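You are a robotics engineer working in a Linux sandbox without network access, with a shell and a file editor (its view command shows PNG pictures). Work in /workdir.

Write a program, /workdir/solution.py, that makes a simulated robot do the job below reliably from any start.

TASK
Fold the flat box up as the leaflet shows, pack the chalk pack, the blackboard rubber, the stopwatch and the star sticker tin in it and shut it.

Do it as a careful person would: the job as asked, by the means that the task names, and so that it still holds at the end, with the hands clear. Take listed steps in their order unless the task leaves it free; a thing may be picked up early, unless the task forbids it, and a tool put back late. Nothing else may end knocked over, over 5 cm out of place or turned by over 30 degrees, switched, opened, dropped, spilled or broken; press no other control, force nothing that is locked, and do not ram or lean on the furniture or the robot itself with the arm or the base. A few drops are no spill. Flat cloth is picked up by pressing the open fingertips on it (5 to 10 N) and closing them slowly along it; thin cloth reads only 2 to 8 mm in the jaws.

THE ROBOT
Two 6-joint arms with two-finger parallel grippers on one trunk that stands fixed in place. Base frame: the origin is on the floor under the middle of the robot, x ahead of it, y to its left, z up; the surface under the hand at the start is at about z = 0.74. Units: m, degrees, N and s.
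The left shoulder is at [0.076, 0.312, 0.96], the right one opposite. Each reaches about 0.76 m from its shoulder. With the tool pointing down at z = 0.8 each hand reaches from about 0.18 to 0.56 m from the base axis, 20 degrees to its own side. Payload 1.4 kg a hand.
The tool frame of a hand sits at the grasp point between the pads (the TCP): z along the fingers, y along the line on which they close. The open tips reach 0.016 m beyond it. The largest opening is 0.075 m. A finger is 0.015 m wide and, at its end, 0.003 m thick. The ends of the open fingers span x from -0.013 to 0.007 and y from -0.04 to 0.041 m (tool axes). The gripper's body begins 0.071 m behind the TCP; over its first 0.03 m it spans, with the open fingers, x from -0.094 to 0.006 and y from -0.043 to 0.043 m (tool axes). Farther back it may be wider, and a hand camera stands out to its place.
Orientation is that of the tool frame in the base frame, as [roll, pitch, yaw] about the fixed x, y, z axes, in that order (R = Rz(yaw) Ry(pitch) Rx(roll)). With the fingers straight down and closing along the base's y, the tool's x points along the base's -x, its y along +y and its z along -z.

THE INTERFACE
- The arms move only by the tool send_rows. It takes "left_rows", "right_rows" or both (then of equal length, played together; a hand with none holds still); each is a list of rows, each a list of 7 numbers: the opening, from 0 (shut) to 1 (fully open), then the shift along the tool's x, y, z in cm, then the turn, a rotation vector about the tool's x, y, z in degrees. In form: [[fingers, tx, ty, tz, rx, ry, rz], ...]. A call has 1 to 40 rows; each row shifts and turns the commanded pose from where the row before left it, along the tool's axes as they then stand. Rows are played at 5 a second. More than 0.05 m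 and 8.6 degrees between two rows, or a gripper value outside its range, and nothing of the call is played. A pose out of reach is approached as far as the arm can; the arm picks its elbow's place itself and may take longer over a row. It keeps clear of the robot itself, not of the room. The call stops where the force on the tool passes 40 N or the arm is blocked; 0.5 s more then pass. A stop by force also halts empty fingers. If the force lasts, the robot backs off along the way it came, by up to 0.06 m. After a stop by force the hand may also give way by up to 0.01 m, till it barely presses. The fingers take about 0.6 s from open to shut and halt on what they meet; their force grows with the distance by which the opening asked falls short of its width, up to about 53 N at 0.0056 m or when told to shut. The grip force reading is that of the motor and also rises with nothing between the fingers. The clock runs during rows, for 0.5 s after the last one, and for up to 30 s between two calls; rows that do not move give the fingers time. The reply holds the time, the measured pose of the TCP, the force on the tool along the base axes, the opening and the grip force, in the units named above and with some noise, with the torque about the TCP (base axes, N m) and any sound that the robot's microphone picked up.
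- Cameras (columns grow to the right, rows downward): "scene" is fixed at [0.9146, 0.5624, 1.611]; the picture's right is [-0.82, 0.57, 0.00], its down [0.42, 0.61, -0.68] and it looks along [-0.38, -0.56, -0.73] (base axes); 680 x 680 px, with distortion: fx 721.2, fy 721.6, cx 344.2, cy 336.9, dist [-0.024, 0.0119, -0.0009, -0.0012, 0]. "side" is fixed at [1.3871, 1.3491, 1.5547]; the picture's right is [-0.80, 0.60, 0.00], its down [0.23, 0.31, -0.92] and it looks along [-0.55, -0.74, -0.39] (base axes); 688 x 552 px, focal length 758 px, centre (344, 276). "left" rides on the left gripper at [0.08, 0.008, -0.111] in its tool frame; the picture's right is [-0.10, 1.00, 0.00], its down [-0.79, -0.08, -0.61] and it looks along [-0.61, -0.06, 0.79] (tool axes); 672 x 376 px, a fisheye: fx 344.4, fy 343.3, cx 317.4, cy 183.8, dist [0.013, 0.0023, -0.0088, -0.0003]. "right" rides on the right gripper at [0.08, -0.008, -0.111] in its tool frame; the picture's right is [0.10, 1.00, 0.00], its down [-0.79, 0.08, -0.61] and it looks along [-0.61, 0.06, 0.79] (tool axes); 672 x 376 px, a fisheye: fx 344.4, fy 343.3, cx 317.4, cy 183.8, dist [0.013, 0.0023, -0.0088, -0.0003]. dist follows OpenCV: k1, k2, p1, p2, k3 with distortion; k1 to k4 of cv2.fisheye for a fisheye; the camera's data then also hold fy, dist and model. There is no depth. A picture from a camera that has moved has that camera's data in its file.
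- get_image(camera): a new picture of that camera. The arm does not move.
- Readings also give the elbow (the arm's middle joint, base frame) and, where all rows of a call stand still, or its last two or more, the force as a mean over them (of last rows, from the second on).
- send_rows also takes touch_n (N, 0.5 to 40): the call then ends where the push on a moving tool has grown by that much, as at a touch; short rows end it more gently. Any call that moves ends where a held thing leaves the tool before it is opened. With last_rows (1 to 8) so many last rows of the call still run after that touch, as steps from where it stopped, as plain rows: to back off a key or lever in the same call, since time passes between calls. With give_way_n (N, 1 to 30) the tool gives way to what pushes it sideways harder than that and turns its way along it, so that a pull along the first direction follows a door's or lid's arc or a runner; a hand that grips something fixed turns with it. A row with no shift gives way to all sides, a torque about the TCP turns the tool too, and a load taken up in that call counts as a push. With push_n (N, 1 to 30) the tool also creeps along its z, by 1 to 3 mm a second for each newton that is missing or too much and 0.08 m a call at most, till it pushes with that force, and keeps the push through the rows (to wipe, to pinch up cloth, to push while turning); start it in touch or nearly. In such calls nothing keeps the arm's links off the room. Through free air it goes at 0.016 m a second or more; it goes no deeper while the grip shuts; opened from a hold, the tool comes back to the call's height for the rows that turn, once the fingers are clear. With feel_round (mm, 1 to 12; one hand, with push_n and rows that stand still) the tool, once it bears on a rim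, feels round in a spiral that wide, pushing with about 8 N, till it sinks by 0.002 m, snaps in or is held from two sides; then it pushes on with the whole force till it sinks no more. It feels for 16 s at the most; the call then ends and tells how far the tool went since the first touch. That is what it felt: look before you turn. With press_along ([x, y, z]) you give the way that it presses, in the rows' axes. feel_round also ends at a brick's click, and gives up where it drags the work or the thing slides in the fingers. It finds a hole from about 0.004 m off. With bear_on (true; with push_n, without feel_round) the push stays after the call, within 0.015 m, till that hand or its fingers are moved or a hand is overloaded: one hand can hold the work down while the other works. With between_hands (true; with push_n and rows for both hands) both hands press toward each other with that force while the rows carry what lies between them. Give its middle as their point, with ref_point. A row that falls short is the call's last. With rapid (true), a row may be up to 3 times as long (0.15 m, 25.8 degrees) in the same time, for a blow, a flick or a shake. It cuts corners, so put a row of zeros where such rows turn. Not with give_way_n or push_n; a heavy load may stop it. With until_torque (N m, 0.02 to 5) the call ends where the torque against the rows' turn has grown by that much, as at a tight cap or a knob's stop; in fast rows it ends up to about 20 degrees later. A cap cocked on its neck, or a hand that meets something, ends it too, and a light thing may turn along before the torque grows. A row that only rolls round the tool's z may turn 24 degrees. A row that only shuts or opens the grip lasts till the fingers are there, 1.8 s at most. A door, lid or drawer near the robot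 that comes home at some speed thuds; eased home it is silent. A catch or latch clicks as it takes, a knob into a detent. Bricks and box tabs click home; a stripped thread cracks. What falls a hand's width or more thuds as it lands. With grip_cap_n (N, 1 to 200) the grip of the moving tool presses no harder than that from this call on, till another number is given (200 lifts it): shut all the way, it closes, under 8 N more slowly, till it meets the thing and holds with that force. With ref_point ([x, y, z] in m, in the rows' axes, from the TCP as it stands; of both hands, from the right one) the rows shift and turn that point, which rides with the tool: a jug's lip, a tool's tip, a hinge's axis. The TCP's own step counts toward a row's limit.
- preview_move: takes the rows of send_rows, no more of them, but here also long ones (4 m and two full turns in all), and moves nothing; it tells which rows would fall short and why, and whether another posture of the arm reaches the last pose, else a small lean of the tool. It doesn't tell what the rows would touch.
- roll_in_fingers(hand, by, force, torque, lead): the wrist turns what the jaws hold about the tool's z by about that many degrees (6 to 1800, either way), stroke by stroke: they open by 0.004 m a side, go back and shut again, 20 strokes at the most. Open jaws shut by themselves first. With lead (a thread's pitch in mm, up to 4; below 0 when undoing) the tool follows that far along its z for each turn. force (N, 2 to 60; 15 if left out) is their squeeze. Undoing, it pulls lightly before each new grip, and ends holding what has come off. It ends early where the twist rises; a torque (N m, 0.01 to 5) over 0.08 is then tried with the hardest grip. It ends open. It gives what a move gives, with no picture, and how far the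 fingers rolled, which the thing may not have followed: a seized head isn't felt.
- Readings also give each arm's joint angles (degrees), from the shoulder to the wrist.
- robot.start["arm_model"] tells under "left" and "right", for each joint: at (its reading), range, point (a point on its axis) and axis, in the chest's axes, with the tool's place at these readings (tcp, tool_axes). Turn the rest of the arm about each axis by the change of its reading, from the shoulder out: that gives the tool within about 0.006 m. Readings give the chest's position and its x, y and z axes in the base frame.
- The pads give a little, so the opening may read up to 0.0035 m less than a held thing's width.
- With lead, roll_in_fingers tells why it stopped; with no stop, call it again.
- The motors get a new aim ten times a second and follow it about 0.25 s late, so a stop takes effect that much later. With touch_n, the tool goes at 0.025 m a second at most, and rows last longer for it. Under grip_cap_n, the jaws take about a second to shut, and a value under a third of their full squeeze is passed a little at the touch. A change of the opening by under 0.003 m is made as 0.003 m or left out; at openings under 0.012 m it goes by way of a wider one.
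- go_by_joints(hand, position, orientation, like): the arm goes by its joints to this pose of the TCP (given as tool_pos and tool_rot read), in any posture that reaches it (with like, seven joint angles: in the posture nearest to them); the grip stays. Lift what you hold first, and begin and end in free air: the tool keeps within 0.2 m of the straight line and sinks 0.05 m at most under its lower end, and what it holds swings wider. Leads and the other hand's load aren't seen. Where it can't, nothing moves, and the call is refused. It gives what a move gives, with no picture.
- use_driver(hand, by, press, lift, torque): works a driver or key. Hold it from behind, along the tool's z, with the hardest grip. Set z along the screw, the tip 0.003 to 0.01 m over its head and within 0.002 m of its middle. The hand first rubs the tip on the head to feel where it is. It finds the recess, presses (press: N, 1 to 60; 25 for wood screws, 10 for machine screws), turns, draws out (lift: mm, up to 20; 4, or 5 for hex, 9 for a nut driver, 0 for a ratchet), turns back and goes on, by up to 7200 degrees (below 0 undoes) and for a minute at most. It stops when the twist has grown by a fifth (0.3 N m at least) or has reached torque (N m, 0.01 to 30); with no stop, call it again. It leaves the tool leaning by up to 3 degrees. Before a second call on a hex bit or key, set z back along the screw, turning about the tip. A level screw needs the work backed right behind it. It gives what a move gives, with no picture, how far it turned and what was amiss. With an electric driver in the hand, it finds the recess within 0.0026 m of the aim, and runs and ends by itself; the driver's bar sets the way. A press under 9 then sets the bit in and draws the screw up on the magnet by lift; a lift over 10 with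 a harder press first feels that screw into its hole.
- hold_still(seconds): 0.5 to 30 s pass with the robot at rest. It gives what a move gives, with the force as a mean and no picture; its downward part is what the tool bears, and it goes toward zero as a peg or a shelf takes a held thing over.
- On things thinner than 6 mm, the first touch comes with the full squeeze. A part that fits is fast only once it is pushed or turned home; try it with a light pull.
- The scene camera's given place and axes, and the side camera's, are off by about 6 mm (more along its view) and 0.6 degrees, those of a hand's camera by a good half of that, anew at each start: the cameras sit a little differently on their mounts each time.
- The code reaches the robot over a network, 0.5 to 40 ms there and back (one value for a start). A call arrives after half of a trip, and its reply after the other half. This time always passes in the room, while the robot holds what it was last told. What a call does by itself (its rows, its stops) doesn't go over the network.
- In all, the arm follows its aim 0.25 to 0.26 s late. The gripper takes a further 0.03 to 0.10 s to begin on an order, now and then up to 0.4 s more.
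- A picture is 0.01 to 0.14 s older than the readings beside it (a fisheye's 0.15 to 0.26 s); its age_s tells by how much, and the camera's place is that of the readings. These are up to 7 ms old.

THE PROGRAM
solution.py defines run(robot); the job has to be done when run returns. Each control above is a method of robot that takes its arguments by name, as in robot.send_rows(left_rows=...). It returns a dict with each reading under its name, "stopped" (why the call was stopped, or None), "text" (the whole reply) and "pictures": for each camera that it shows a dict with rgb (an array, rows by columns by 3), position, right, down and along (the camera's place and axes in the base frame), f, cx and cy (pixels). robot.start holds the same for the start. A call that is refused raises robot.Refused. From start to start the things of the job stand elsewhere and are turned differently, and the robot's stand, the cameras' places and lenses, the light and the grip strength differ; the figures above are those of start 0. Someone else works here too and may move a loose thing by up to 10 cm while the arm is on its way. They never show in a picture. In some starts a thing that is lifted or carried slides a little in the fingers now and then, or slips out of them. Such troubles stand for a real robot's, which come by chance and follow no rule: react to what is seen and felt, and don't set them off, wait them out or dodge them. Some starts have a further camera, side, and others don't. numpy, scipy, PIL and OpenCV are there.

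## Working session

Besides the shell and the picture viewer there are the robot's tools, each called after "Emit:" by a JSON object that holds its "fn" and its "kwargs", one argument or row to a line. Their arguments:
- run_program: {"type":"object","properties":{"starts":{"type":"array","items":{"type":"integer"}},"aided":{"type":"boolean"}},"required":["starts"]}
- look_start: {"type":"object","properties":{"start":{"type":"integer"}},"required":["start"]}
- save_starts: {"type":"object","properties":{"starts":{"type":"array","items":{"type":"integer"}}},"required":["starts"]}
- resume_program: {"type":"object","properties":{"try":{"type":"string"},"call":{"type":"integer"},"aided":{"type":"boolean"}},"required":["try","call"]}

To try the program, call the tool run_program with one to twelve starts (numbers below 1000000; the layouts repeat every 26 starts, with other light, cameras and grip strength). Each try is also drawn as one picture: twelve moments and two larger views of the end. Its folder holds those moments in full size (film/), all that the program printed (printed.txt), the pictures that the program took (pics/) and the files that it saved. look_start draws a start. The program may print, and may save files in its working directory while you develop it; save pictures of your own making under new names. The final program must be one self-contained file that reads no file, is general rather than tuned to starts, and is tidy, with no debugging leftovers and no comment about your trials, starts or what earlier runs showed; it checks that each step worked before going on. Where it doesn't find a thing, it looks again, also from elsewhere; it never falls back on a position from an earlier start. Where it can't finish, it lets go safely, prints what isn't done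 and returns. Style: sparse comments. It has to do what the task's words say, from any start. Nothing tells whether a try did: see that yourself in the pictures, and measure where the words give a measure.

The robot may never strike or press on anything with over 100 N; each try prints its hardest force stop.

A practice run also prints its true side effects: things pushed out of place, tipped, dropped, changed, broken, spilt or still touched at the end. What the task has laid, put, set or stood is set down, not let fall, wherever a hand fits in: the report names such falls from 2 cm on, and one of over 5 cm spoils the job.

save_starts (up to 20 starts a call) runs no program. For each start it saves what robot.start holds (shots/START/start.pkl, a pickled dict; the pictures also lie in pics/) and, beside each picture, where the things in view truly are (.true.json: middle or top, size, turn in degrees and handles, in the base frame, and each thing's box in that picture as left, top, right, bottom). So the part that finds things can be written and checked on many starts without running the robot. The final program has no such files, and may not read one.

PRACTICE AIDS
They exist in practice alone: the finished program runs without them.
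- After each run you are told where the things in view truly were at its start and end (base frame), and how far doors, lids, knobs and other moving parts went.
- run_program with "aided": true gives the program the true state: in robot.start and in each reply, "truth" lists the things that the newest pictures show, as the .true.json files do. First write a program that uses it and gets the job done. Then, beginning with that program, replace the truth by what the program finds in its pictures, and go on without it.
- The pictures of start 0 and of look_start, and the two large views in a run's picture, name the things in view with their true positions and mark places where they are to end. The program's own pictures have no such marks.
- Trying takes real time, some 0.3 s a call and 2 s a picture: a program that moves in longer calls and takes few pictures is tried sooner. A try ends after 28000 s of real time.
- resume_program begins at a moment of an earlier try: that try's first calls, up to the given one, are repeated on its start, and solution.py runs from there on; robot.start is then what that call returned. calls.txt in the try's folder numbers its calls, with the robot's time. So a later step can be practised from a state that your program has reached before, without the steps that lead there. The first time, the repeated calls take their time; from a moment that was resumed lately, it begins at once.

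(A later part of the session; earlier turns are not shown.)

```bash
cd /workdir && cat plan.py job.py
```

```text
# ---------------------------------------------------------------- the box

TABLE = 0.74


def _panels():
    panels = {
        'base': (None, None, 0, (-101.5, 101.5, -86.5, 86.5)),
        'front': ('base', -Y, 86.5, (-101.5, 101.5, -135.6, -86.5)),
        'top': ('front', -Y, 135.6, (-98.5, 98.5, -142.4, -135.6)),
        'inner': ('top', -Y, 142.4, (-98.5, 98.5, -190.5, -142.4)),
        'back': ('base', Y, 86.5, (-101.5, 101.5, 86.5, 136.1)),
        'lid': ('back', Y, 136.1, (-97.5, 97.5, 136.1, 298.5)),
        'tuck': ('lid', Y, 298.5, (-92, 92, 298.5, 338.5)),
    }
    for s, side in ((-1, 'left'), (1, 'right')):
        def span(a, b):
            return tuple(sorted((s * a, s * b)))
        panels[f'{side} side'] = ('base', s * X, 101.5, span(101.5, 150.8) + (-83.2, 83.2))
        panels[f'{side} front ear'] = (f'{side} side', -Y, 83.2, span(104.5, 150) + (-142, -83.2))
        panels[f'{side} back ear'] = (f'{side} side', Y, 83.2, span(104.5, 150) + (83.2, 138))
        panels[f'{side} wing'] = ('lid', s * X, 97.5, span(97.5, 137.8) + (150, 285))
    return panels


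PANELS = _panels()  # parent, way out from the crease, the crease's distance, extent in the flat blank (mm)
MID = 1.4


class Box:
    """The blank's pose and its folds. Points are given in mm as they lie in the flat blank.

    The front wall's narrow top is taken to be folded as far as the inner wall.
    """

    def __init__(self, origin, yaw, angles=None):
        self.origin, self.yaw = np.array(origin, float), yaw
        self.angles = dict(angles or dict.fromkeys(PANELS, 0.0))
        self.R = turn(Z, yaw)
        self.frames = {'base': (self.R, self.origin)}

    def at(self, origin, yaw):
        return Box(origin, yaw, self.angles)

    def folded(self, angles):
        return Box(self.origin, self.yaw, {**self.angles, **angles})

    def resting_on(self, name):
        """The box tipped over so that this panel lies where it lay in the flat blank."""
        R, t = self.frame(name)
        box = self.folded({})
        box.frames['base'] = self.R @ R.T @ self.R, self.origin + self.R @ R.T @ (self.origin - t)
        return box

    def frame(self, name):
        if name not in self.frames:
            parent, out, distance, _ = PANELS[name]
            R, t = self.frame(parent)
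            crease = (out * distance + MID * Z) * MM
            fold = turn(np.cross(out, Z), self.angles['inner' if name == 'top' else name])
            self.frames[name] = R @ fold, t + R @ (crease - fold @ crease)
        return self.frames[name]

    def point(self, p, name='base'):
        R, t = self.frame(name)
        return t + np.asarray(p, float) @ R.T * MM

    def local(self, p, name='base'):
        R, t = self.frame(name)
        return (p - t) @ R / MM

    def aim(self, p, R, width=0, force=(0, 0, 0), name='base', at=TIP):
        axes = self.frame(name)[0]
        return Aim(self.point(p, name), axes @ R, width * MM, axes @ np.asarray(force, float), at)

    def distance(self, points, skip=()):
        nearest = np.full(points.shape[:-1], 1e3)
        for name, (_, _, _, (x0, x1, y0, y1)) in PANELS.items():
            if name not in skip and self.frame(name)[0][2, 2] < 0.99:
                p = self.local(points, name)
                nearest = np.minimum(nearest, np.linalg.norm(p - np.clip(p, [x0, y0, 0], [x1, y1, 3]), axis=-1))
        return nearest * MM


# ---------------------------------------------------------------- room to move

FINGER_BALLS = np.array([[0, 2, 9, 5], [-14, 3, -3, 5], [0, 3, -5, 6], [-27, 5, -16, 7], [-6, 6, -20, 11], [-43, 8, -30, 10],
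                         [-12, 12, -40, 14], [-38, 12, -46, 14], [-60, 11, -45, 12], [-76, 11, -58, 16],
                         [-90, 18, -59, 8], [-2, 19, -54, 9]]) * MM
HAND_BALLS = np.array([[-72, 22, -78, 25], [-72, -22, -78, 25], [-18, 22, -78, 25], [-18, -22, -78, 25], [-92, 31, -72, 10],
                       [-92, -31, -72, 10], [-44, 0, -120, 33], [88, 0, -121, 18], [40, 0, -117, 12], [-44, 0, -166, 37]]) * MM
LINK_BALLS = {3: np.array([[83, 7, 63, 44], [53, 2, 60, 45], [7, -3, 3, 57], [80, -18, 77, 25]]) * MM,
              2: np.array([[-7, -7, -5, 62], [42, -42, 42, 51], [140, -7, 22, 36], [224, 1, 11, 54]]) * MM,
              1: np.array([[83, -15, -6, 58]]) * MM}
RADII = np.concatenate([FINGER_BALLS, FINGER_BALLS, HAND_BALLS, *LINK_BALLS.values()])[:, 3]
FINGERS, BEHIND_FINGERS, HAND = slice(0, 24), slice(24, None), slice(0, 34)
ABOVE_PADS = [*range(5, 12), *range(17, 34)]


def arm_balls(side, q, width):
    p, R, joints, axes = forward(side, q)
    finger = FINGER_BALLS[:, :3] + width[..., None, None] / 2 * Y
    hand = np.concatenate([finger, finger * [1, -1, 1], HAND_BALLS[:, :3] + 0 * p[..., None, :]], -2)
    balls, across = [p[..., None, :] + hand @ np.swapaxes(R, -1, -2)], axes[..., 1, :]
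    for j, link in LINK_BALLS.items():
        along = unit(joints[..., j + 1, :] - joints[..., j, :])
        balls.append(joints[..., [j], :] + link[:, :3] @ np.stack([along, side * across, np.cross(along, across)], -2))
    return np.concatenate(balls, -2)


class Sweep:
    """An arm at many aims, as balls. The robot guards itself by the commanded pose, so that one is kept too."""

    def __init__(self, arm, aims):
        p, tcp, R, width, force = (np.array([getattr(aim, name) for aim in aims])
                                   for name in ('p', 'tcp', 'R', 'width', 'force'))
        q, margin = inverse(arm.side, tcp, R)
        commanded = arm.motor_joints(q) + push_torques(arm.side, q, p, force) / STIFFNESS
        self.balls, self.commanded = arm_balls(arm.side, q, width), arm_balls(arm.side, commanded, width)
        self.load = tcp[:, None] + arm.load @ np.swapaxes(R, 1, 2)
        x, y, z = np.moveaxis(self.commanded[:, :-3], -1, 0)
        beam = np.hypot(np.maximum(x - 0.164, 0), np.maximum(z - 0.852, 0))
        post = np.hypot(np.maximum(np.hypot(x - 0.063, np.abs(y) - 0.298) - 0.056, 0), np.maximum(z - 1.02, 0))
        body = (np.minimum(beam, post) - RADII[:-3]).min(-1) - 0.005
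        table = (self.balls[..., 2] - RADII)[:, BEHIND_FINGERS].min(-1) - TABLE
        limits = np.degrees(np.minimum(commanded - LOW, HIGH - commanded).min(-1))
        joints = np.min([margin + 8, limits, 152 - np.degrees(commanded[:, 2])], 0) * 0.002
        self.room = np.min([body, table, joints], 0)

    def gap_to(self, other):
        ours = self.commanded.astype(np.float32)
        own_squares, gap = (ours ** 2).sum(-1)[..., None], np.inf
        for theirs in other.commanded.astype(np.float32):
            squares = own_squares + (theirs ** 2).sum(-1) - 2 * ours @ theirs.T
            gap = np.minimum(gap, ((np.sqrt(np.abs(squares)) - RADII.astype(np.float32)).min(-1) - RADII).min(-1))
        return gap

    def gap_from(self, obstacle, part=HAND, **options):
        gaps = obstacle.distance(np.concatenate([self.balls[:, part], self.load], 1), **options)
        return (gaps - np.r_[RADII[part], np.zeros(self.load.shape[1])]).min(-1)


class Grown:
    def __init__(self, thing, by):
        self.thing, self.by = thing, by

    def distance(self, points):
        return self.thing.distance(points) - self.by


def joint_line(arm, start, goal):
    q0, q1 = (inverse(arm.side, aim.tcp, aim.R)[0] for aim in (start, goal))
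    n = int(np.degrees(np.abs(q1 - q0) * [1.4, 1.4, 1.4, 1, 1, 1]).max() / 7) + 1
    p, R = forward(arm.side, q0 + (q1 - q0) * np.linspace(0, 1, n + 1)[:, None])[:2]
    return [Aim(*pose, goal.width, at=np.zeros(3)) for pose in zip(p, R)]


def parking(arm):
    base = np.array([0.06, 0.3 * arm.side, 0])
    turns = -arm.side * np.array([-25, 5, 35, 60])
    return [Aim(base + reach * heading(a) + 0.93 * Z, attitude(a + 180, 20, a + 180), arm.aim.width)
            for a, reach in zip(turns, (0.31, 0.31, 0.33, 0.38))]


def shortfall(room, tight_start, tight_end):
    """How far a path comes too near to things, allowing for ends that are meant to be near them."""
    need, ramp = np.full(len(room), 0.015), 0.003 * np.arange(len(room)) - 0.004
    if tight_start:
        need = np.minimum(need, room[0] + ramp)
    if tight_end:
        need = np.minimum(need, room[-1] + ramp[::-1])
    return max(0, (need - room).max())


def air_around(sweep, obstacles, berth=0):
    return np.min([sweep.room + 0.007 - berth / 2, sweep.balls[:, FINGERS, 2].min(-1) - TABLE - 0.02]
                  + [sweep.gap_from(thing) for thing in obstacles], 0)


def detours(arm, ends, obstacles, chance):
    """Some free poses not far from the ends of a way."""
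    q = chance.choice([inverse(arm.side, aim.tcp, aim.R)[0] for aim in ends], 200) + chance.normal(0, 0.25, (200, 6))
    aims = [Aim(p, R, arm.aim.width, at=np.zeros(3)) for p, R in zip(*forward(arm.side, q)[:2])]
    return [aim for aim, room in zip(aims, air_around(Sweep(arm, aims), obstacles)) if room > 0.025][:8]


def travel(bot, goals, obstacles, berth, chance=None):
    """Take one or both hands to their goals through free air; the other one steps aside if it has to."""
    arms = bot.left, bot.right
    stops = [[arm.aim, goals.get(arm, arm.aim)] + parking(arm) for arm in arms]
    for arm, own in zip(arms, stops):
        own += [aim.but(Z * (0.93 - aim.p[2])) for aim in own[:2] if aim.p[2] < 0.9]
        if chance:
            own += detours(arm, own[:2], obstacles, chance)
        if arm.busy:
            del own[1:]
    still = [[Sweep(arm, [aim]) for aim in own] for arm, own in zip(arms, stops)]
    lines = {}

    def cost(k, a, b, other):
        if (k, a, b) not in lines:
            line = joint_line(arms[k], stops[k][a], stops[k][b])
            sweep = Sweep(arms[k], line)
            lines[k, a, b] = line, sweep, air_around(sweep, obstacles, berth)
        line, sweep, room = lines[k, a, b]
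        gap = sweep.gap_to(still[1 - k][other]) - berth
        begins = a == 0 and (other == 0 or other == 1 and arms[1 - k] not in goals)
        ends = b == 1 and (arms[1 - k].busy or other == 1 and arms[1 - k] in goals)
        return 4 + len(line) + 1e4 * max(shortfall(room, a < 2, b < 2), shortfall(gap, begins, ends))

    queue, seen = [(0, (0, 0), [])], set()
    while queue:
        total, state, legs = heapq.heappop(queue)
        if total > 220:
            return False
        if all(at == 1 or arm not in goals for arm, at in zip(arms, state)):
            break
        if state not in seen:
            seen.add(state)
            for k in (0, 1):
                for b in range(1, len(stops[k])):
                    after = (b, state[1]) if k == 0 else (state[0], b)
                    if after not in seen:
                        heapq.heappush(queue, (total + cost(k, state[k], b, state[1 - k]), after, legs + [(k, state[k], b)]))
    for k, a, b in legs:
        line = lines[k, a, b][0]
        try:
            arms[k].move(*line[1:], step=0.045, degrees=8)
        except Short:
            reached = np.argmin([np.linalg.norm(aim.p - arms[k].aim.tcp) for aim in line])
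            arms[k].move(*line[reached::-1][1:] or line[:1], step=0.045, degrees=8)
            raise
        arms[k].aim = stops[k][b].but(force=np.zeros(3))
    return True


# ---------------------------------------------------------------- choosing moves

HOVER = 0.06 * Z


def natural(arm, p, lean=0, twist=0):
    """The camera and the lean toward the arm's own base."""
    inward = np.degrees(np.arctan2(0.3 * arm.side - p[1], 0.06 - p[0]))
    return attitude(inward + twist, lean, inward)


def lean_of(aim):
    return np.degrees(np.arccos(np.clip(-aim.R[2, 2], -1, 1)))


def margins(arm, paths, obstacles=(), other=None):
    """The least room along each of some equally long paths."""
    sweep = Sweep(arm, [aim for path in paths for aim in path])
    room = np.min([sweep.room] + [sweep.gap_from(thing) for thing in obstacles], 0)
    if other:
        room = np.minimum(room, sweep.gap_to(other))
    return room.reshape(len(paths), -1).min(1)


def about(aim, p, axis, degrees):
    Q = turn(axis, degrees)
    return aim.but(p=p + Q @ (aim.p - p), R=Q @ aim.R)


def carried(aim, old, new):
    Q = turn(Z, new.yaw - old.yaw)
    return aim.but(p=new.origin + Q @ (aim.p - old.origin), R=Q @ aim.R)


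def between(old, new, share):
    return old.at(old.origin + (new.origin - old.origin) * share, old.yaw + wrap(new.yaw - old.yaw) * share)


def slack(aim):
    return aim.but(force=np.zeros(3))


def backed(aim, distance, **changes):
    return slack(aim).but(-distance * aim.R[:, 2], **changes)


def widths(aim, *mm):
    return [aim.but(width=w * MM) for w in mm]


# ---------------------------------------------------------------- looking


class Station:
    """The robot with what it knows of the box, the table and the tray."""

    def __init__(self, robot):
        self.bot = Bot(robot)
        self.arms = self.left, self.right = self.bot.left, self.bot.right
        self.box = Box([0.4, -0.1, TABLE], -120)
        self.scene = View(robot.start['pictures']['scene'])
        self.lenses = {arm: View(robot.start['pictures'][arm.name]) for arm in self.arms}
        self.table = self.tray = None
        self.doubts, self.goes = {}, Counter()
        self.chance = np.random.default_rng(0)

    def other(self, arm):
        return self.right if arm is self.left else self.left

    @property
    def around(self):
        return [thing for thing in (self.table, self.tray and Grown(self.tray, 0.012)) if thing]

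    def go(self, goals, *more):
        berth = 0
        for chance in (None, self.chance, self.chance, self.chance):
            try:
                if travel(self.bot, goals, [self.box, *self.around, *more], berth, chance):
                    return
            except Short as reason:
                self.note(reason)
                berth = 0.03
        raise Again('no free way for the arms')

    def note(self, *what):
        pass

    def scene_view(self):
        view = View(self.bot.call('get_image', camera='scene')['pictures']['scene'])
        view.pose = self.scene.pose
        return view

    def hand_view(self, arm):
        self.bot.wait(0.5)
        view = View(self.bot.call('get_image', camera=arm.name)['pictures'][arm.name])
        view.joints = arm.joints_of(view.pose)
        view.pose = arm.camera(view.joints, arm.errors)
        return view

    def in_sight(self, arm, aims, points):
        """How many of the points the hand's camera has in its picture, clear of the fingers, at each aim."""
        lens, counts = self.lenses[arm], []
        for aim in aims:
            pose = aim.tcp + aim.R @ arm.mount[0], aim.R @ arm.mount[1]
            u, v = (lens.project(points, pose) / lens.rgb.shape[1::-1]).T
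            near = np.linalg.norm(points - pose[0], axis=1) < 0.45
            counts.append((near & (np.abs(u - 0.5) < 0.47) & (v > 0.03) & (v < 0.7)).sum())
        return np.array(counts)

    def viewpoints(self, arm, points):
        """Poses from which the hand's camera shows a good part of the points, the best first."""
        aims = []
        for _ in range(700):
            p = np.r_[points.mean(0)[:2] + self.chance.uniform(-0.22, 0.22, 2), TABLE + self.chance.uniform(0.08, 0.19)]
            aims.append(Aim(p, attitude(*self.chance.uniform(0, [360, 35, 360])), arm.aim.width))
        free = margins(arm, [[aim] for aim in aims], [Grown(thing, 0.015) for thing in [self.box, *self.around]]) > 0.022
        aims = [aim for aim, ok in zip(aims, free) if ok]
        counts = self.in_sight(arm, aims, points)
        return [aims[i] for i in np.argsort(-counts) if counts[i] > 0.45 * counts.max()]

    def stand_aside(self, points, arms=None):
        """Park the arms where they hide least of the points from the scene camera."""
        eye, goals = self.scene.pose[0], {}
        for arm in arms or self.arms:
            places = parking(arm)[:3]
            balls = Sweep(arm, places).balls
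            shadows = eye + (balls - eye) * ((eye[2] - TABLE) / (eye[2] - balls[..., 2:]))
            hidden = (np.linalg.norm(shadows[:, :, None] - points, axis=-1).min(1) < 0.07).mean(1)
            there = np.array([np.linalg.norm(place.p - arm.aim.p) < 0.01 for place in places])
            goals[arm] = places[np.argmin(hidden + [0.04, 0, 0.06] - 0.07 * there)]
        self.go(goals)

    def edge_points(self, names=NAMES):
        R, t = panel_frames(self.box)
        return (np.einsum('nij,nj->ni', R[OWNER], SPOTS * MM) + t[OWNER])[belongs(names)]

    def find_blank(self):
        """Look for the flat blank with the scene camera, and with the hands' if that fails."""
        views = [self.scene]
        for attempt in range(5):
            if attempt:
                arm = self.arms[attempt % 2]
                self.go({arm: parking(arm)[1 + attempt // 2].but(R=natural(arm, parking(arm)[1 + attempt // 2].p))})
                views.append(self.hand_view(arm))
            else:
                self.stand_aside(self.edge_points())
                views.append(self.scene_view())
            box = search(views[-1], Box([0.4, 0, TABLE], 0), 0.36, range(0, 360, 2))[1]
            pose = views[-1].pose
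            good, views[-1].pose = Fix(views[-1], box).good, pose
            if good:
                self.box, self.tray = box, TRAY.at((0.5, 0.1, TABLE), 0).found(views, 0.55)[0]
                self.table = Table(views, box, self.tray)
                return views
        raise GiveUp('the flat box is nowhere to be seen')

    def tour(self, arm, count=9):
        """Picture the flat blank from postures that differ as much as they can."""
        aims = self.viewpoints(arm, self.edge_points())
        joints = np.array([inverse(arm.side, aim.tcp, aim.R)[0] for aim in aims]) * [2, 1.5, 1.5, 1, 1.3, 0.6]
        chosen = [0] if aims else []
        while len(chosen) < min(count, len(aims)):
            chosen.append(np.linalg.norm(joints[:, None] - joints[chosen], axis=-1).min(1).argmax())
        fixes = []
        while chosen:
            nearest = min(chosen, key=lambda i: np.abs(inverse(arm.side, aims[i].tcp, aims[i].R)[0] - arm.q).max())
            chosen.remove(nearest)
            with suppress(Again):
                self.go({arm: aims[nearest].but(width=SPAN)})
                view = self.hand_view(arm)
                fixes.append((view.joints, Fix(view, self.box)))
        self.stand_aside(self.edge_points(), [arm])
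        return fixes

    def survey(self):
        """Find the blank, and use it to learn where the hands and the cameras really are."""
        given = self.scene.pose
        for _ in range(3):
            self.scene.pose = given
            views = self.find_blank()
            fixes = {arm: self.tour(arm) for arm in self.arms}
            scene = self.scene_view()
            now = search(scene, self.box, 0.12, range(-20, 21, 2))[1]
            before = search(views[1], self.box, 0.04, range(-4, 5, 2))[1]
            if np.linalg.norm(now.origin - before.origin) > 0.007 or min(sum(f.good for _, f in own) for own in fixes.values()) < 5:
                continue
            self.box = calibrate(self.box, Fix(scene, now), fixes)
            for arm, own in fixes.items():
                arm.aim = Aim(arm.tip(), arm.pose()[1], SPAN)
                for q, fix in own:
                    fix.view.pose = arm.camera(q, arm.errors)
                    views.append(fix.view)
            Q = turn(Z, self.box.yaw - now.yaw)
            scene.pose = self.box.origin + Q @ (given[0] - now.origin), Q @ given[1]
            resect(scene, self.box, SCENE_DOUBT, (8, 5, 3, 3))
            views[0].pose = views[1].pose = scene.pose
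            self.scene, self.tray = scene, self.tray.found(views + [scene], 0.15)[0]
            self.table = Table(views + [scene], self.box, self.tray)
            return
        raise GiveUp('the cameras could not be squared with the flat box')

    def glance(self):
        return [self.scene_view()] + [self.hand_view(arm) for arm in self.arms
                                      if self.in_sight(arm, [arm.aim], self.edge_points())[0] > 20]

    def expect(self, folds):
        """Folds are about to change to some angle, give or take some degrees; the first one matters most."""
        self.box = self.box.folded({name: angle for name, (angle, _) in folds.items()})
        self.doubts = {name: doubt for name, (_, doubt) in folds.items() if doubt}

    def look(self):
        """Find the box and its doubtful folds anew, from elsewhere if need be."""
        doubts, views = self.doubts, self.glance()
        for attempt in range(6):
            box, share, spread = track(views, self.box, doubts)
            if share < 0.6 and attempt:
                moved = search(views[0], self.box, 0.14 * attempt, range(-30 * attempt, 30 * attempt + 1, 2))[1]
                box, share, spread = max((box, share, spread), track(views, moved, doubts), key=lambda fit: fit[1])
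            vague = [name for name in list(doubts)[:1] if spread[name] > max(3, doubts[name] / 8)]
            if share > 0.6 and spread['place'] < 2 and (not vague or attempt > 2):
                self.box, self.doubts = box, {}
                return
            if share > 0.6:
                self.box = self.box.at(box.origin, box.yaw)
            with suppress(Again):
                if attempt == 0:
                    self.stand_aside(self.edge_points())
                    views[0] = self.scene_view()
                else:
                    arm = self.arms[attempt % 2]
                    for aim in self.viewpoints(arm, self.edge_points(vague or NAMES))[:1]:
                        self.go({arm: aim})
                        views.append(self.hand_view(arm))
        raise GiveUp('the box is out of sight')

    def approach(self, goals, *more):
        """Go to where a step begins, and make sure that the box has stayed where it was."""
        self.go(goals, *more)
        self.confirm(goals, *more)

    def confirm(self, goals, *more):
        arm = max(goals, key=lambda arm: self.in_sight(arm, [arm.aim], self.edge_points())[0])
        edges = Edges(self.hand_view(arm), self.box).match(4)
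        if edges.found.sum() < 0.55 * edges.seen.sum() + 4:
            before = self.box
            self.look()
            if np.abs(before.local(self.box.point((0, 100, 0))) - [0, 100, 0]).max() > 3 or abs(before.yaw - self.box.yaw) > 1.5:
                raise Again('the box has moved')
            self.go(goals, *more)
```

```bash
cd /workdir && cat fold.py
```

```text
# ---------------------------------------------------------------- handling the box

FRONT = ('front', 'top', 'inner', 'left front ear', 'right front ear')
FOLDING_PLACE = (0.383, -0.155, -132)
SET = 0.59  # share of its sharpest fold that a crease keeps after half a minute


def hand_of(name):
    return -1 if 'left' in name else 1


def rising(degrees, out=X):
    """The way along a flap that has risen so far, and the normal of its inner face."""
    c, s = heading(degrees)[:2]
    return out * c + Z * s, Z * c - out * s


def bear(arm, spot):
    """Touch lightly first, so that the force acts from where the fingertip really is."""
    light = slack(spot).but(force=-5 * Z)
    arm.move(slack(spot).but(0.012 * Z), slack(spot), light, step=0.012)
    here = arm.tip(spot.at)
    arm.move(light.but(p=here), spot.but(p=here))
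    arm.busy = True


def lift_off(arm, height=0.07):
    aim, arm.busy = slack(arm.aim), False
    return [aim, aim.but(0.012 * Z), aim.but(height * Z)]


def take(arm, grip, press=0):
    arm.move(grip, step=0.012, grip_cap_n=200)
    arm.move(*widths(grip, *np.linspace(0.7 * grip.width / MM, 0, 4), 0), grip.but(width=0, force=-press * Z))
    arm.busy = True
    if arm.width < 0.0012:
        raise Again('the fingers are empty')


def let_go(arm, width=30, distance=0.055):
    aim, arm.busy = slack(arm.aim), False
    arm.move(aim, *widths(aim, 0.4 * width, 0.8 * width, width, width), backed(aim, distance, width=width * MM))


class Handler(Station):
    def whims(self, count):
        """Some noise for a choice, so that a step that has failed is tried in another way."""
        return self.chance.normal(0, 0.002 * min(self.goes['setback'], 3), count)

    def holder(self, arm, worker, spots, boxes, force):
        """The best way for a shut hand to press one of the spots while the other arm is at work, and its room."""
        leans = [(0, 0), *product((15, 30, 42), range(0, 360, 45))]
        turns = np.array([attitude(camera, *lean) for camera in range(0, 360, 30) for lean in leans])
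        aims = [Aim(p, R, 0, -force * Z) for p in self.box.point([(*spot, 3) for spot in spots])
                for R in turns[inverse(arm.side, p - turns @ TIP, turns)[1] > 0] if self.table.support(p) > 0.008]
        if not aims:
            return None, -1
        room = margins(arm, [[aim] for aim in aims], self.around, worker)
        order = np.argsort([0.0003 * lean_of(aim) for aim in aims] - np.minimum(room, 0.025))[:400]
        aims = [aims[i] for i in order]
        room = margins(arm, [[aim, slack(aim).but(HOVER)] for aim in aims], boxes + self.around, worker)
        best = np.argmax(np.minimum(room, 0.025) - [0.0003 * lean_of(aim) for aim in aims])
        return aims[best], room[best]

    def teamwork(self, options, find_holder, most=3):
        """From options (arm, path, cost, details), the one that leaves most room with a holding hand beside it."""
        room = np.zeros(len(options))
        for arm in self.arms:
            own = [i for i, option in enumerate(options) if option[0] is arm]
            if own:
                room[own] = np.minimum(margins(arm, [options[i][1] for i in own], self.around), 0.02)
        best, costs = (-np.inf, None), [option[2] for option in options] + self.whims(len(options))
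        for i in np.argsort(costs - room)[:most]:
            (arm, path, _, details), cost = options[i], costs[i]
            if room[i] - cost > best[0]:
                hold, hold_room = find_holder(self.other(arm), Sweep(arm, path), path[-1].p)
                self.note(arm.name, room[i], hold_room, cost)
                best = max(best, (min(room[i], hold_room) - cost, (min(room[i], hold_room), arm, details, hold)), key=lambda b: b[0])
        return best[1]

    def front_grips(self):
        return [self.box.aim((x, -83, 24), attitude(camera, lean, 0), 36)
                for x, camera, lean in product(range(-75, 76, 25), (0, 180), (-45, -35, -20, 0, 20, 35, 45))]

    def front_holder(self, arm, worker, boxes=()):
        grips = self.front_grips()
        room = margins(arm, [[grip, backed(grip, 0.05)] for grip in grips], self.around, worker)
        sweep = Sweep(arm, grips)
        own = np.min([sweep.gap_from(box, skip=FRONT) for box in [self.box, *boxes]], 0)
        room = np.minimum(room, np.where(own < 0.006, own - 0.02, own + 0.01))
        best = np.argmax(np.minimum(room, 0.025) - [1e-4 * lean_of(grip) for grip in grips])
        return grips[best], room[best]

    def clearance(self, box, origins):
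        """Room for the box at each origin: off the tray and the leaflet, clear of the robot, and on the table."""
        R, t = panel_frames(box)
        rim = (np.einsum('nij,nj->ni', R[OWNER], SPOTS * MM) + t[OWNER])[::3] - box.origin + origins[:, None]
        feet = box.point([(x, y, 0) for x in (-90, 110) for y in (-95, 80)]) - box.origin + origins[:, None]
        return np.min([self.tray.distance(rim).min(1) - 0.012 - 0.02 * (self.tray.distance(rim * [1, 1, 0] + TABLE * Z).min(1) == 0),
                       self.table.distance(rim).min(1) - 0.015, rim[..., 0].min(1) - 0.165,
                       self.table.support(feet).min(1)], 0)

    def drawback(self, box, origins, place):
        """What speaks against the box at each origin, reckoned like a lack of room."""
        lack = np.maximum(0.008 - self.clearance(box, origins), 0)
        astray = np.linalg.norm(origins[:, :2] - place[:2], axis=1)
        return 0.002 * ((astray / 0.03) ** 2 + (wrap(box.yaw - place[2]) / 9) ** 2 + (lack / 0.003) ** 2)

    def room_at(self, box, step):
        here, self.box = self.box, box
        room = next(step())
        self.box = here
        return min(room, 0.01) + 2 * min(room, 0)

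    def better_place(self, step, place):
        """Where, near the place that suits the step, the box should go first, if anywhere."""
        origins = table_grid(np.array(place[:2]) - [0.1, 0.16], (21, 27), 0.01).reshape(-1, 3)
        boxes = [self.box.at(origins[0], place[2] + change) for change in range(-30, 31, 3)]
        costs = np.array([self.drawback(box, origins, place) for box in boxes]) + 0.004
        luck = np.argsort(costs.ravel() - 0.005 * self.chance.gumbel(size=costs.size))
        best = self.room_at(self.box, step) - self.drawback(self.box, self.box.origin[None], place)[0], None
        for k, i in zip(*np.unravel_index([costs.argmin(), *luck[:30]], costs.shape)):
            if 0.01 - costs[k, i] > best[0] + 0.002:
                box = self.box.at(origins[i], boxes[k].yaw)
                best = max(best, (self.room_at(box, step) - costs[k, i], box), key=lambda b: b[0])
        return best[1]

    def drag(self, goal):
        """Slide the flat blank a stretch toward the goal under both hands' fingertips."""
        box = self.box
        share = min(1, 0.1 / np.linalg.norm(goal.origin - box.origin), 15 / max(abs(wrap(goal.yaw - box.yaw)), 1))
        stages = [between(box, goal, share * t / 0.8) for t in np.linspace(0, 1, 9)]
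        options = {arm: [] for arm in self.arms}
        spots = [*product((-70, 0, 70), (-160, -110, -50, 10, 60, 110, 170, 230)), *product((-125, 125), (-110, 0, 110, 230))]
        for arm, spot in product(self.arms, spots):
            points = np.array([stage.point((*spot, 3)) for stage in stages])
            if self.table.support(points).min() > 0.015:
                pull = 3.5 * unit(points[-1] - points[0]) - 10 * Z
                turns = [natural(arm, points[4], lean, twist) for lean, twist in product((0, 15, 30, 42), (-70, 0, 70))]
                paths = [[Aim(p, R, 0, pull) for p in points] for R in turns]
                room = margins(arm, [path[::4] + [slack(path[0]).but(HOVER)] for path in paths], self.around)
                score = np.minimum(room, 0.02) - [0.0003 * lean_of(path[0]) for path in paths] + self.whims(len(paths))
                options[arm] += [(score[i], paths[i], Sweep(arm, paths[i][::8])) for i in np.argsort(-score)[:2] if room[i] > 0]

        def merit(pair):
            (ours, left, sweep), (theirs, right, other) = pair
            middle = (left[0].p + right[0].p) / 2 - box.point((0, 70, 0))
            spread = min(np.linalg.norm(left[0].p - right[0].p), 0.35) - np.linalg.norm(middle)
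            return min(ours, theirs, sweep.gap_to(other).min() - 0.01) + 0.04 * spread

        pair = max(product(*options.values()), key=merit, default=None)
        if not pair:
            raise Again('no room for the arms')
        paths = {arm: path for arm, (_, path, _) in zip(self.arms, pair)}
        self.approach({arm: slack(path[0]).but(HOVER) for arm, path in paths.items()})
        for arm, path in paths.items():
            bear(arm, path[0].but(force=-10 * Z))
        self.box = between(box, goal, share)
        self.bot.move({arm: [aim.but(arm.aim.p - path[0].p) for aim in path] for arm, path in paths.items()}, step=0.008)
        self.bot.move({arm: lift_off(arm) for arm in self.arms})

    def wall_grips(self):
        if self.box.angles['inner'] > 80:
            return self.front_grips()
        grips = []
        for name in ('left side', 'right side'):
            s = hand_of(name)
            for y, flip, lean in product((-25, 0, 25), (-1, 1), (-30, -15, 0, 15, 30)):
                R = turn(Z, lean) @ np.column_stack([s * flip * Y, -flip * Z, -s * X])
                if self.box.angles[name] > 25:
                    grips.append(self.box.aim((s * 128, y, MID), R, 40, name=name))
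        return grips

    def haul(self, arm, goal):
        """Take the box, held by a wall, as far toward the goal as the arm has room."""
        grip = slack(arm.aim)
        stages = [between(self.box, goal, t) for t in np.linspace(0, 1, 9)]
        path = [carried(grip, self.box, stage).but(0.004 * Z) for stage in stages]
        room = margins(arm, [[aim] for aim in path], self.around, Sweep(self.other(arm), [self.other(arm).aim]))
        end = max(np.cumprod(room > min(room[0], 0.003) - 0.003).sum() - 1, 0)
        self.box = stages[end]
        arm.move(*path[:end + 1], path[end].but(-0.004 * Z), path[end].but(-0.004 * Z, force=-6 * Z))

    def carry(self, goal):
        stages = [between(self.box, goal, t) for t in np.linspace(0, 1, 5)]
        grips, best = self.wall_grips(), (-np.inf, None, None)
        skip = FRONT if self.box.angles['inner'] > 80 else family('left side') + family('right side')
        for arm in self.arms:
            room = margins(arm, [[aim] for grip in grips for aim in [backed(grip, 0.05)] + [carried(grip, self.box, stage) for stage in stages]],
                           self.around).reshape(len(grips), -1)
            room[:, 0] = np.minimum(room[:, 0], Sweep(arm, grips).gap_from(self.box, skip=skip) - 0.004)
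            score = np.clip(np.minimum.accumulate(room, 1), -0.005, 0.012).sum(1) - [2e-4 * lean_of(grip) for grip in grips]
            best = max(best, (score.max(), arm, grips[score.argmax()]), key=lambda b: b[0])
        _, arm, grip = best
        self.approach({arm: backed(grip, 0.05), self.other(arm): parking(self.other(arm))[0]})
        take(arm, grip)
        self.haul(arm, goal)
        let_go(arm)

    def free_hands(self):
        """Let go of whatever the hands hold or press, and draw them back."""
        for arm in self.arms:
            arm.relax()
            if arm.aim.p[2] < 0.9 or arm.busy:
                arm.aim = arm.aim.but(p=arm.tip(arm.aim.at))
                with suppress(Again):
                    let_go(arm, max(arm.width / MM + 12, arm.aim.width / MM), 0.045)

    def achieve(self, what, step, done, place, tries=4):
        """Repeat a step till the pictures show it done. A step first yields the room that its plan leaves, then acts."""
        moves = 0
        while not done(self.box.angles):
            if tries == 0:
                raise GiveUp(what)
            try:
                goal = moves < 7 and self.better_place(step, place)
                if goal:
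                    moves += 1
                    (self.carry if self.wall_grips() else self.drag)(goal)
                else:
                    tries -= 1
                    for room in step():
                        if room < -0.008:
                            raise Again('no room for the arms')
            except Again as reason:
                self.note(reason)
                self.free_hands()
            self.look()


# ---------------------------------------------------------------- sides, ears and front wall


class Folder(Handler):
    def lift_blank(self):
        """Pin the left side, get the blank up by its right edge, and so start both side creases."""
        box, push = self.box, 11 + 2 * (self.goes['lift'] % 3)

        def plan(camera, y):
            def outer(p, lean, force=(0, 0, 0), width=75):
                R = turn(Y, lean) @ attitude(camera)
                return box.aim(p, R, width, force, at=TIP + np.sign(R[0, 1]) * Y * width / 2 * MM)

            def rim(angle, radius=252.3, over=0):
                return np.array([-101.5, y, MID]) + np.array([radius, over]) @ rising(angle)

            def hooked(angle, width=75):
                lean, depth = np.interp(angle, [6, 58], [25, 32]), np.interp(angle, [6, 58], [24, 32])
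                return outer(rim(angle, over=-1.5) - depth * rising(90 - lean)[0], lean, width=width)

            butt = [outer((159, y, z), 3.5) for z in (60, 12, 4, 0)]
            butt += [outer((x, y, 0), 3.5, (-push * share, 0, -4)) for x, share in ((158, 0), (156, 0.2), (154, 0.4), (152, 0.7), (151, 1))]
            flick = [outer(rim(a, over=-1.5), 3.5 - min(0.7 * a, 23), np.array([-push, 1.5]) @ rising(a))
                     for a in (2, 6, 12, 19, 26, 33, 38)]
            flick += [outer(rim(38, 268), -17), outer(rim(27, 274), 0)]
            hook = [outer(p, 25) for p in ((175, y, 50), (170, y, 7), (140, y, 5))] + [hooked(a) for a in range(6, 59, 4)]
            hook += [hooked(58, width) for width in (65, 52, 39, 26, 13, 0, 0)]
            lower = []
            for tilt in np.linspace(58, 0, 13):
                flap = 58 + (58 - tilt) * 0.45
                p = rim(tilt, 203) + 17 * rising(flap)[0]
                lower.append(box.aim(p, turn(Y, 90 - flap) @ attitude(camera)))
            return butt, flick, hook, lower

        options = []
        for camera, y in product((90, -90), (-25, 0, 25, 50)):
            parts = plan(camera, y)
            path = [parts[0][0], parts[0][-1], parts[1][3], parts[1][6], *parts[2][1:16:4], parts[3][0], parts[3][-1]]
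            options.append((self.right, path, 5e-5 * abs(y - 25), parts))
        tilted = [box.folded({'left side': a}).resting_on('left side') for a in (30, 60)]

        def in_line(arm, worker, push):
            return self.holder(arm, worker, [(-124, box.local(push)[1] + y) for y in (-10, 5)], tilted, 22)

        room, _, parts, pin = self.teamwork(options, in_line)
        yield room
        butt, flick, hook, lower = parts
        started = box.angles['left side'] > 9
        self.approach({self.left: slack(pin).but(HOVER), self.right: hook[0] if started else butt[0]})
        bear(self.left, pin)
        self.expect({'left side': (27, 16), 'right side': (42, 22)})
        self.goes['lift'] += 1
        if not started:
            self.right.move(*butt, step=0.012)
            self.right.move(*flick, step=0.045, degrees=8)
        self.right.move(*hook)
        self.right.busy = True
        off = lift_off(self.left)
        self.left.move(*off[:2], off[1].but(box.R @ [-0.05, 0, 0.08]))
        self.right.move(*lower, lower[-1].but(force=-8 * Z))
        self.bot.wait(3)
        let_go(self.right, 36)

    def fold_side(self, name):
        """Push a side over almost flat and hold it there, so that it springs back to upright."""
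        box, s, start = self.box, hand_of(name), self.box.angles[name]
        press = 19 + 2 * self.goes[name]

        def plan(camera, y, tilt):
            def at(angle, force=0):
                lean = np.interp(angle, [30, 75, 110], [35, 10, 0])
                along, inward = rising(angle, s * X)
                finger = rising(max(angle, 90 - lean), s * X)
                depth, off = np.interp(angle, [90, 130], [13, 9]), np.interp(angle, [90, 120, 150], [5, 3.5, 2.5])
                p = np.array([s * 101.5, y, MID]) + 49.3 * along - np.array([depth, off]) @ finger
                return box.aim(p, turn(Y, s * lean) @ attitude(camera, tilt, -90), 0, force * inward)
            return at

        options = []
        for arm, camera, y, tilt in product(self.arms, (90, -90), (-45, 0, 45), (0, 12, 24)):
            at = plan(camera, y, tilt)
            path = [at(start).but(box.R @ X * s * 0.015 + 0.05 * Z), at(start), at(75, 3), at(110, 6), at(150, press)]
            options.append((arm, path, 1e-4 * abs(y) + 4e-4 * tilt, at))
        boxes = [box.folded({name: a}) for a in (start, 80, 120, 150)]

        def in_line(arm, worker, push):
            spots = [(-s * x, box.local(push)[1] + y) for x, y in product((25, 50, 75), (-25, 0, 25))]
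            return self.holder(arm, worker, spots, boxes, 22)

        room, arm, at, hold = self.teamwork(options, in_line, 5)
        yield room
        beside = at(start).but(box.R @ X * s * 0.015)
        self.approach({arm: beside.but(0.05 * Z), self.other(arm): slack(hold).but(HOVER)})
        bear(self.other(arm), hold)
        self.expect({name: (start, 35)})
        arm.move(beside, *[at(a, np.interp(a, [start, 135], [0, 7])) for a in np.linspace(start, 135, 12)])
        self.goes[name] += 1
        self.expect({name: (90, 20), **{ear: (-25, 20) for ear in family(name)[1:]}})
        for force in np.linspace(10, press, 4):
            arm.move(at(150, force))
            self.bot.wait(1)
        self.bot.wait(30)
        beside = at(90).but(box.R @ X * s * 0.012)
        arm.move(*[at(a) for a in np.linspace(150, 90, 7)], beside, beside.but(0.05 * Z))
        self.other(arm).move(*lift_off(self.other(arm)))

    def fold_ear(self, name, top):
        """Take an ear by its faces from above and roll the wrist."""
        s, way, now = hand_of(name), 1 if 'back' in name else -1, self.box.angles[name]
        box = self.box.folded({PANELS[name][0]: 92})

        def plan(flip, slant):
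            R = turn(Z, s * way * slant) @ np.column_stack([flip * way * Y, np.cross(-s * X, flip * way * Y), -s * X])
            p = (s * 133, way * (126 if flip > 0 else 113 - 0.4 * min(slant, 0)), MID)
            return lambda angle, width=0: box.folded({name: angle}).aim(p, R, width, name=name)

        options = []
        grips = [(1, 0), (1, 14), (1, 24), (-1, 0), (-1, 14), (-1, -14)]
        for arm, (flip, slant), ahead, end in product(self.arms, grips, (0, 15, 30), (top, 110)):
            at, start = plan(flip, slant), now + ahead
            if start < end - 30 and (end == top or now < 45):
                path = [at(start, 68).but(0.04 * Z)] + [at(a) for a in np.linspace(start, end, 5)]
                options.append((arm, path, 2e-4 * (ahead + abs(slant)) + 4e-4 * (top - end), (at, start, end)))
        spots = list(product((-65, 0, 65), (-165, -115, -45, 45, 112, 170, 240)))
        boxes = [box.folded({name: a}) for a in (0, 45, 90, 135)]
        room, arm, (at, start, end), hold = self.teamwork(options, lambda arm, worker, _: self.holder(arm, worker, spots, boxes, 11))
        yield room
        self.approach({arm: at(start, 68).but(0.04 * Z), self.other(arm): slack(hold).but(HOVER)})
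        bear(self.other(arm), hold)
        self.expect({name: (now, 30)})
        take(arm, at(start, 68))
        self.expect({name: (SET * end, 60)})
        arm.move(*[at(a) for a in np.linspace(start, end, 15)])
        self.bot.wait(25 * (end == top))
        arm.move(*[at(a) for a in np.linspace(end, SET * end, 9)])
        let_go(arm)
        self.other(arm).move(*lift_off(self.other(arm)))

    def start_front(self, tilt=52):
        """Pin the front wall and tip the box toward it by its right side, so that a finger gets under the wall later."""
        box, options = self.box, []
        for camera, lean, y in product((-90, 90), (0, 15, 25), (0, 20)):
            grip = box.aim((101.5, y, 26), attitude(camera, lean, 90), 40)
            path = [about(grip.but(width=0), box.point((0, -86.5, MID)), box.R @ X, a) for a in np.linspace(0, tilt, 11)]
            options.append((self.right, [grip.but(HOVER)] + path[::2], 2e-4 * (25 - lean), (grip, path)))
        spots = [(x, -116) for x in (-50, -20, 10)]
        boxes = [box.folded({'front': a}).resting_on('front') for a in (0, tilt)]
        room, _, (grip, path), pin = self.teamwork(options, lambda arm, worker, _: self.holder(arm, worker, spots, boxes, 20))
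        yield room
        self.approach({self.right: grip.but(HOVER), self.left: slack(pin).but(HOVER)})
        bear(self.left, pin)
        take(self.right, grip)
        self.expect({'front': (22, 12)})
        self.right.move(*path)
        self.bot.wait(3)
        self.right.move(*path[:3:-1])
        off = lift_off(self.left, 0.02)
        self.left.move(*off, off[-1].but(box.R @ [0, -0.04, 0.05]))
        self.right.move(*path[3::-1])
        let_go(self.right)

    def fold_front(self):
        """Raise the front wall, roll it over the ears between the open fingers, and pinch its tabs into their slots."""
        box, start = self.box, self.box.angles['front']

        def plan(camera, first_x, first_tilt):
            def finger(which, y, z, lean, width, force=(0, 0), x=-40, tilt=0):
                R = turn(X, lean) @ attitude(camera, tilt, 180)
                return box.aim((x, y, z), R, width, (0, *force), at=TIP + which * np.sign(R[1, 1]) * Y * width / 2 * MM)

            def raising(angle):
                lean = np.interp(angle, [50, 90], [28, 20])
                along, inward = rising(angle, -Y)
                p = [0, -86.5, MID] + 104 * along - np.array([16, 4]) @ rising(max(angle, 90 - lean), -Y)
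                x, tilt = np.interp(angle, [45, 90], [first_x, -40]), np.interp(angle, [45, 90], [first_tilt, 0])
                return finger(1, *p[1:], lean, np.interp(angle, [30, 70], [0, 62]), 3 * inward[1:], x, tilt)

            def rolling(angle):
                (c, s), (half_c, half_s) = heading(angle)[:2], heading(angle / 2)[:2]
                y, z = -86.5 + 6.8 * half_s + 36 * s - 4 * c, 50.6 + 6.8 * half_c + 36 * c + 2 * s
                lean, force = np.interp(angle, [90, 140, 180], [20, 6, 0]), np.interp(angle, [0, 30, 100, 180], [4, 7, 7, 0])
                width = (y + 89) / heading(lean)[0] + np.interp(angle, [60, 100], [25, 0]) if angle > 60 else 62
                return finger(1, y, z, lean, min(width, 62), (force * max(c, 0), -force * s))

            up = [raising(a) for a in range(15, 91, 5) if a > min(start, 80) - 5]
            down = [slack(up[0]).but(box.R @ [0, -0.025, z]) for z in (0.05, 0)]
            low = [finger(1, -62, 20, 0, 30)] + [finger(1, -60, z, 0, 32) for z in (12, 6)]
            return down, up, [rolling(a) for a in range(10, 151, 10)], low, lambda width, push=3: finger(-1, max(-88.5, -83.5 - width / 2), 6, 0, width, (0, -push))

        options = []
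        for camera, x, tilt in product((0, 180), (-40, -60), (0, 15)):
            down, up, over, low, pinch = parts = plan(camera, x, tilt)
            options.append((self.left, down + [up[0], up[len(up) // 2], up[-1]] + over[::4] + low[-1:], 3e-4 * tilt, parts))
        spots = list(product((-30, 0, 30, 65), (0, 25, 50)))
        room, arm, parts, hold = self.teamwork(options, lambda arm, worker, _: self.holder(arm, worker, spots, [box], 20))
        yield room
        down, up, over, low, pinch = parts
        self.approach({arm: down[0], self.right: slack(hold).but(HOVER)})
        bear(self.right, hold)
        arm.move(*down)
        self.expect({'front': (50, 25), 'inner': (35, 20)})
        arm.follow(*up, stride=3, degrees=8, persist=2)
        arm.follow(*over, degrees=8, persist=2)
        arm.relax()
        arm.move(*low, step=0.005, persist=2)
        for width in (21, 18, 18, 18):
            if box.local(arm.tip())[2] > 9:
                arm.move(*[pinch(width)] * 3, *[pinch(width + 11, 7)] * 4, persist=3)
        arm.move(*[pinch(width) for width in (21, 21, 16, 16, 12, 12)], persist=3)
        self.seat_tabs(pinch)
        arm.aim = Aim(arm.tip(), arm.aim.R)
        let_go(arm, 30, 0.08)
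        self.right.move(*lift_off(self.right, 0.04 if self.right.aim.p[2] > TABLE + 0.03 else 0.08))

    def seat_tabs(self, pinch):
        """Pinch the double wall flat; if its tabs don't click in, press on its top and loosen the pinch."""
        left, right, clicks = self.left, self.right, self.bot.clicks
        for force in (0, 18, 24, 29, 33):
            for _ in range(4):
                left.move(*[pinch(0)] * 5, persist=3)
                if left.width < 0.0105:
                    break
                left.move(*[pinch(left.width / MM + 5, 6)] * 3, persist=3)
            if force == 18:
                tops = [self.box.aim((x, -83, 53), attitude(camera, lean, 0))
                        for x, camera, lean in product((50, 65, 80), range(0, 360, 30), (0, 12, 24))]
                room = margins(right, [[top, top.but(0.03 * Z)] for top in tops], [], Sweep(left, [left.aim]))
                top = tops[np.argmax(np.minimum(room, 0.01) - [2e-4 * lean_of(top) for top in tops])]
                right.move(*lift_off(right, 0.085), top.but(0.03 * Z))
                bear(right, top.but(force=-force * Z))
            if force:
                right.move(right.aim.but(force=-force * Z), persist=2)
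            if self.bot.clicks < clicks + 2:
                left.move(*[pinch(12.5)] * 5, persist=3)
            if self.bot.clicks >= clicks + 2:
                break
        self.expect({'front': (90, 25), **dict.fromkeys(FRONT[1:] + ('left side', 'right side'), (90, 0))})

    def walls(self):
        self.achieve('lifting the blank', self.lift_blank, lambda now: now['left side'] > 18 and now['right side'] > 25,
                     FOLDING_PLACE, 6)
        for name in ('right side', 'left side'):
            self.achieve(f'folding up the {name}', lambda: self.fold_side(name), lambda now: now[name] > 86.5, FOLDING_PLACE)
        for end, top, enough in (('front', 140, 74), ('back', 153, 85)):
            for name in (f'right {end} ear', f'left {end} ear'):
                self.achieve(f'folding in the {name}', lambda: self.fold_ear(name, top), lambda now: now[name] > enough,
                             FOLDING_PLACE, 6)
        self.achieve('starting the front wall', self.start_front, lambda now: now['front'] > 15, FOLDING_PLACE)
        self.achieve('locking the front wall', self.fold_front, lambda now: now['front'] > 82 and now['inner'] > 75,
                     FOLDING_PLACE, 1)
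```

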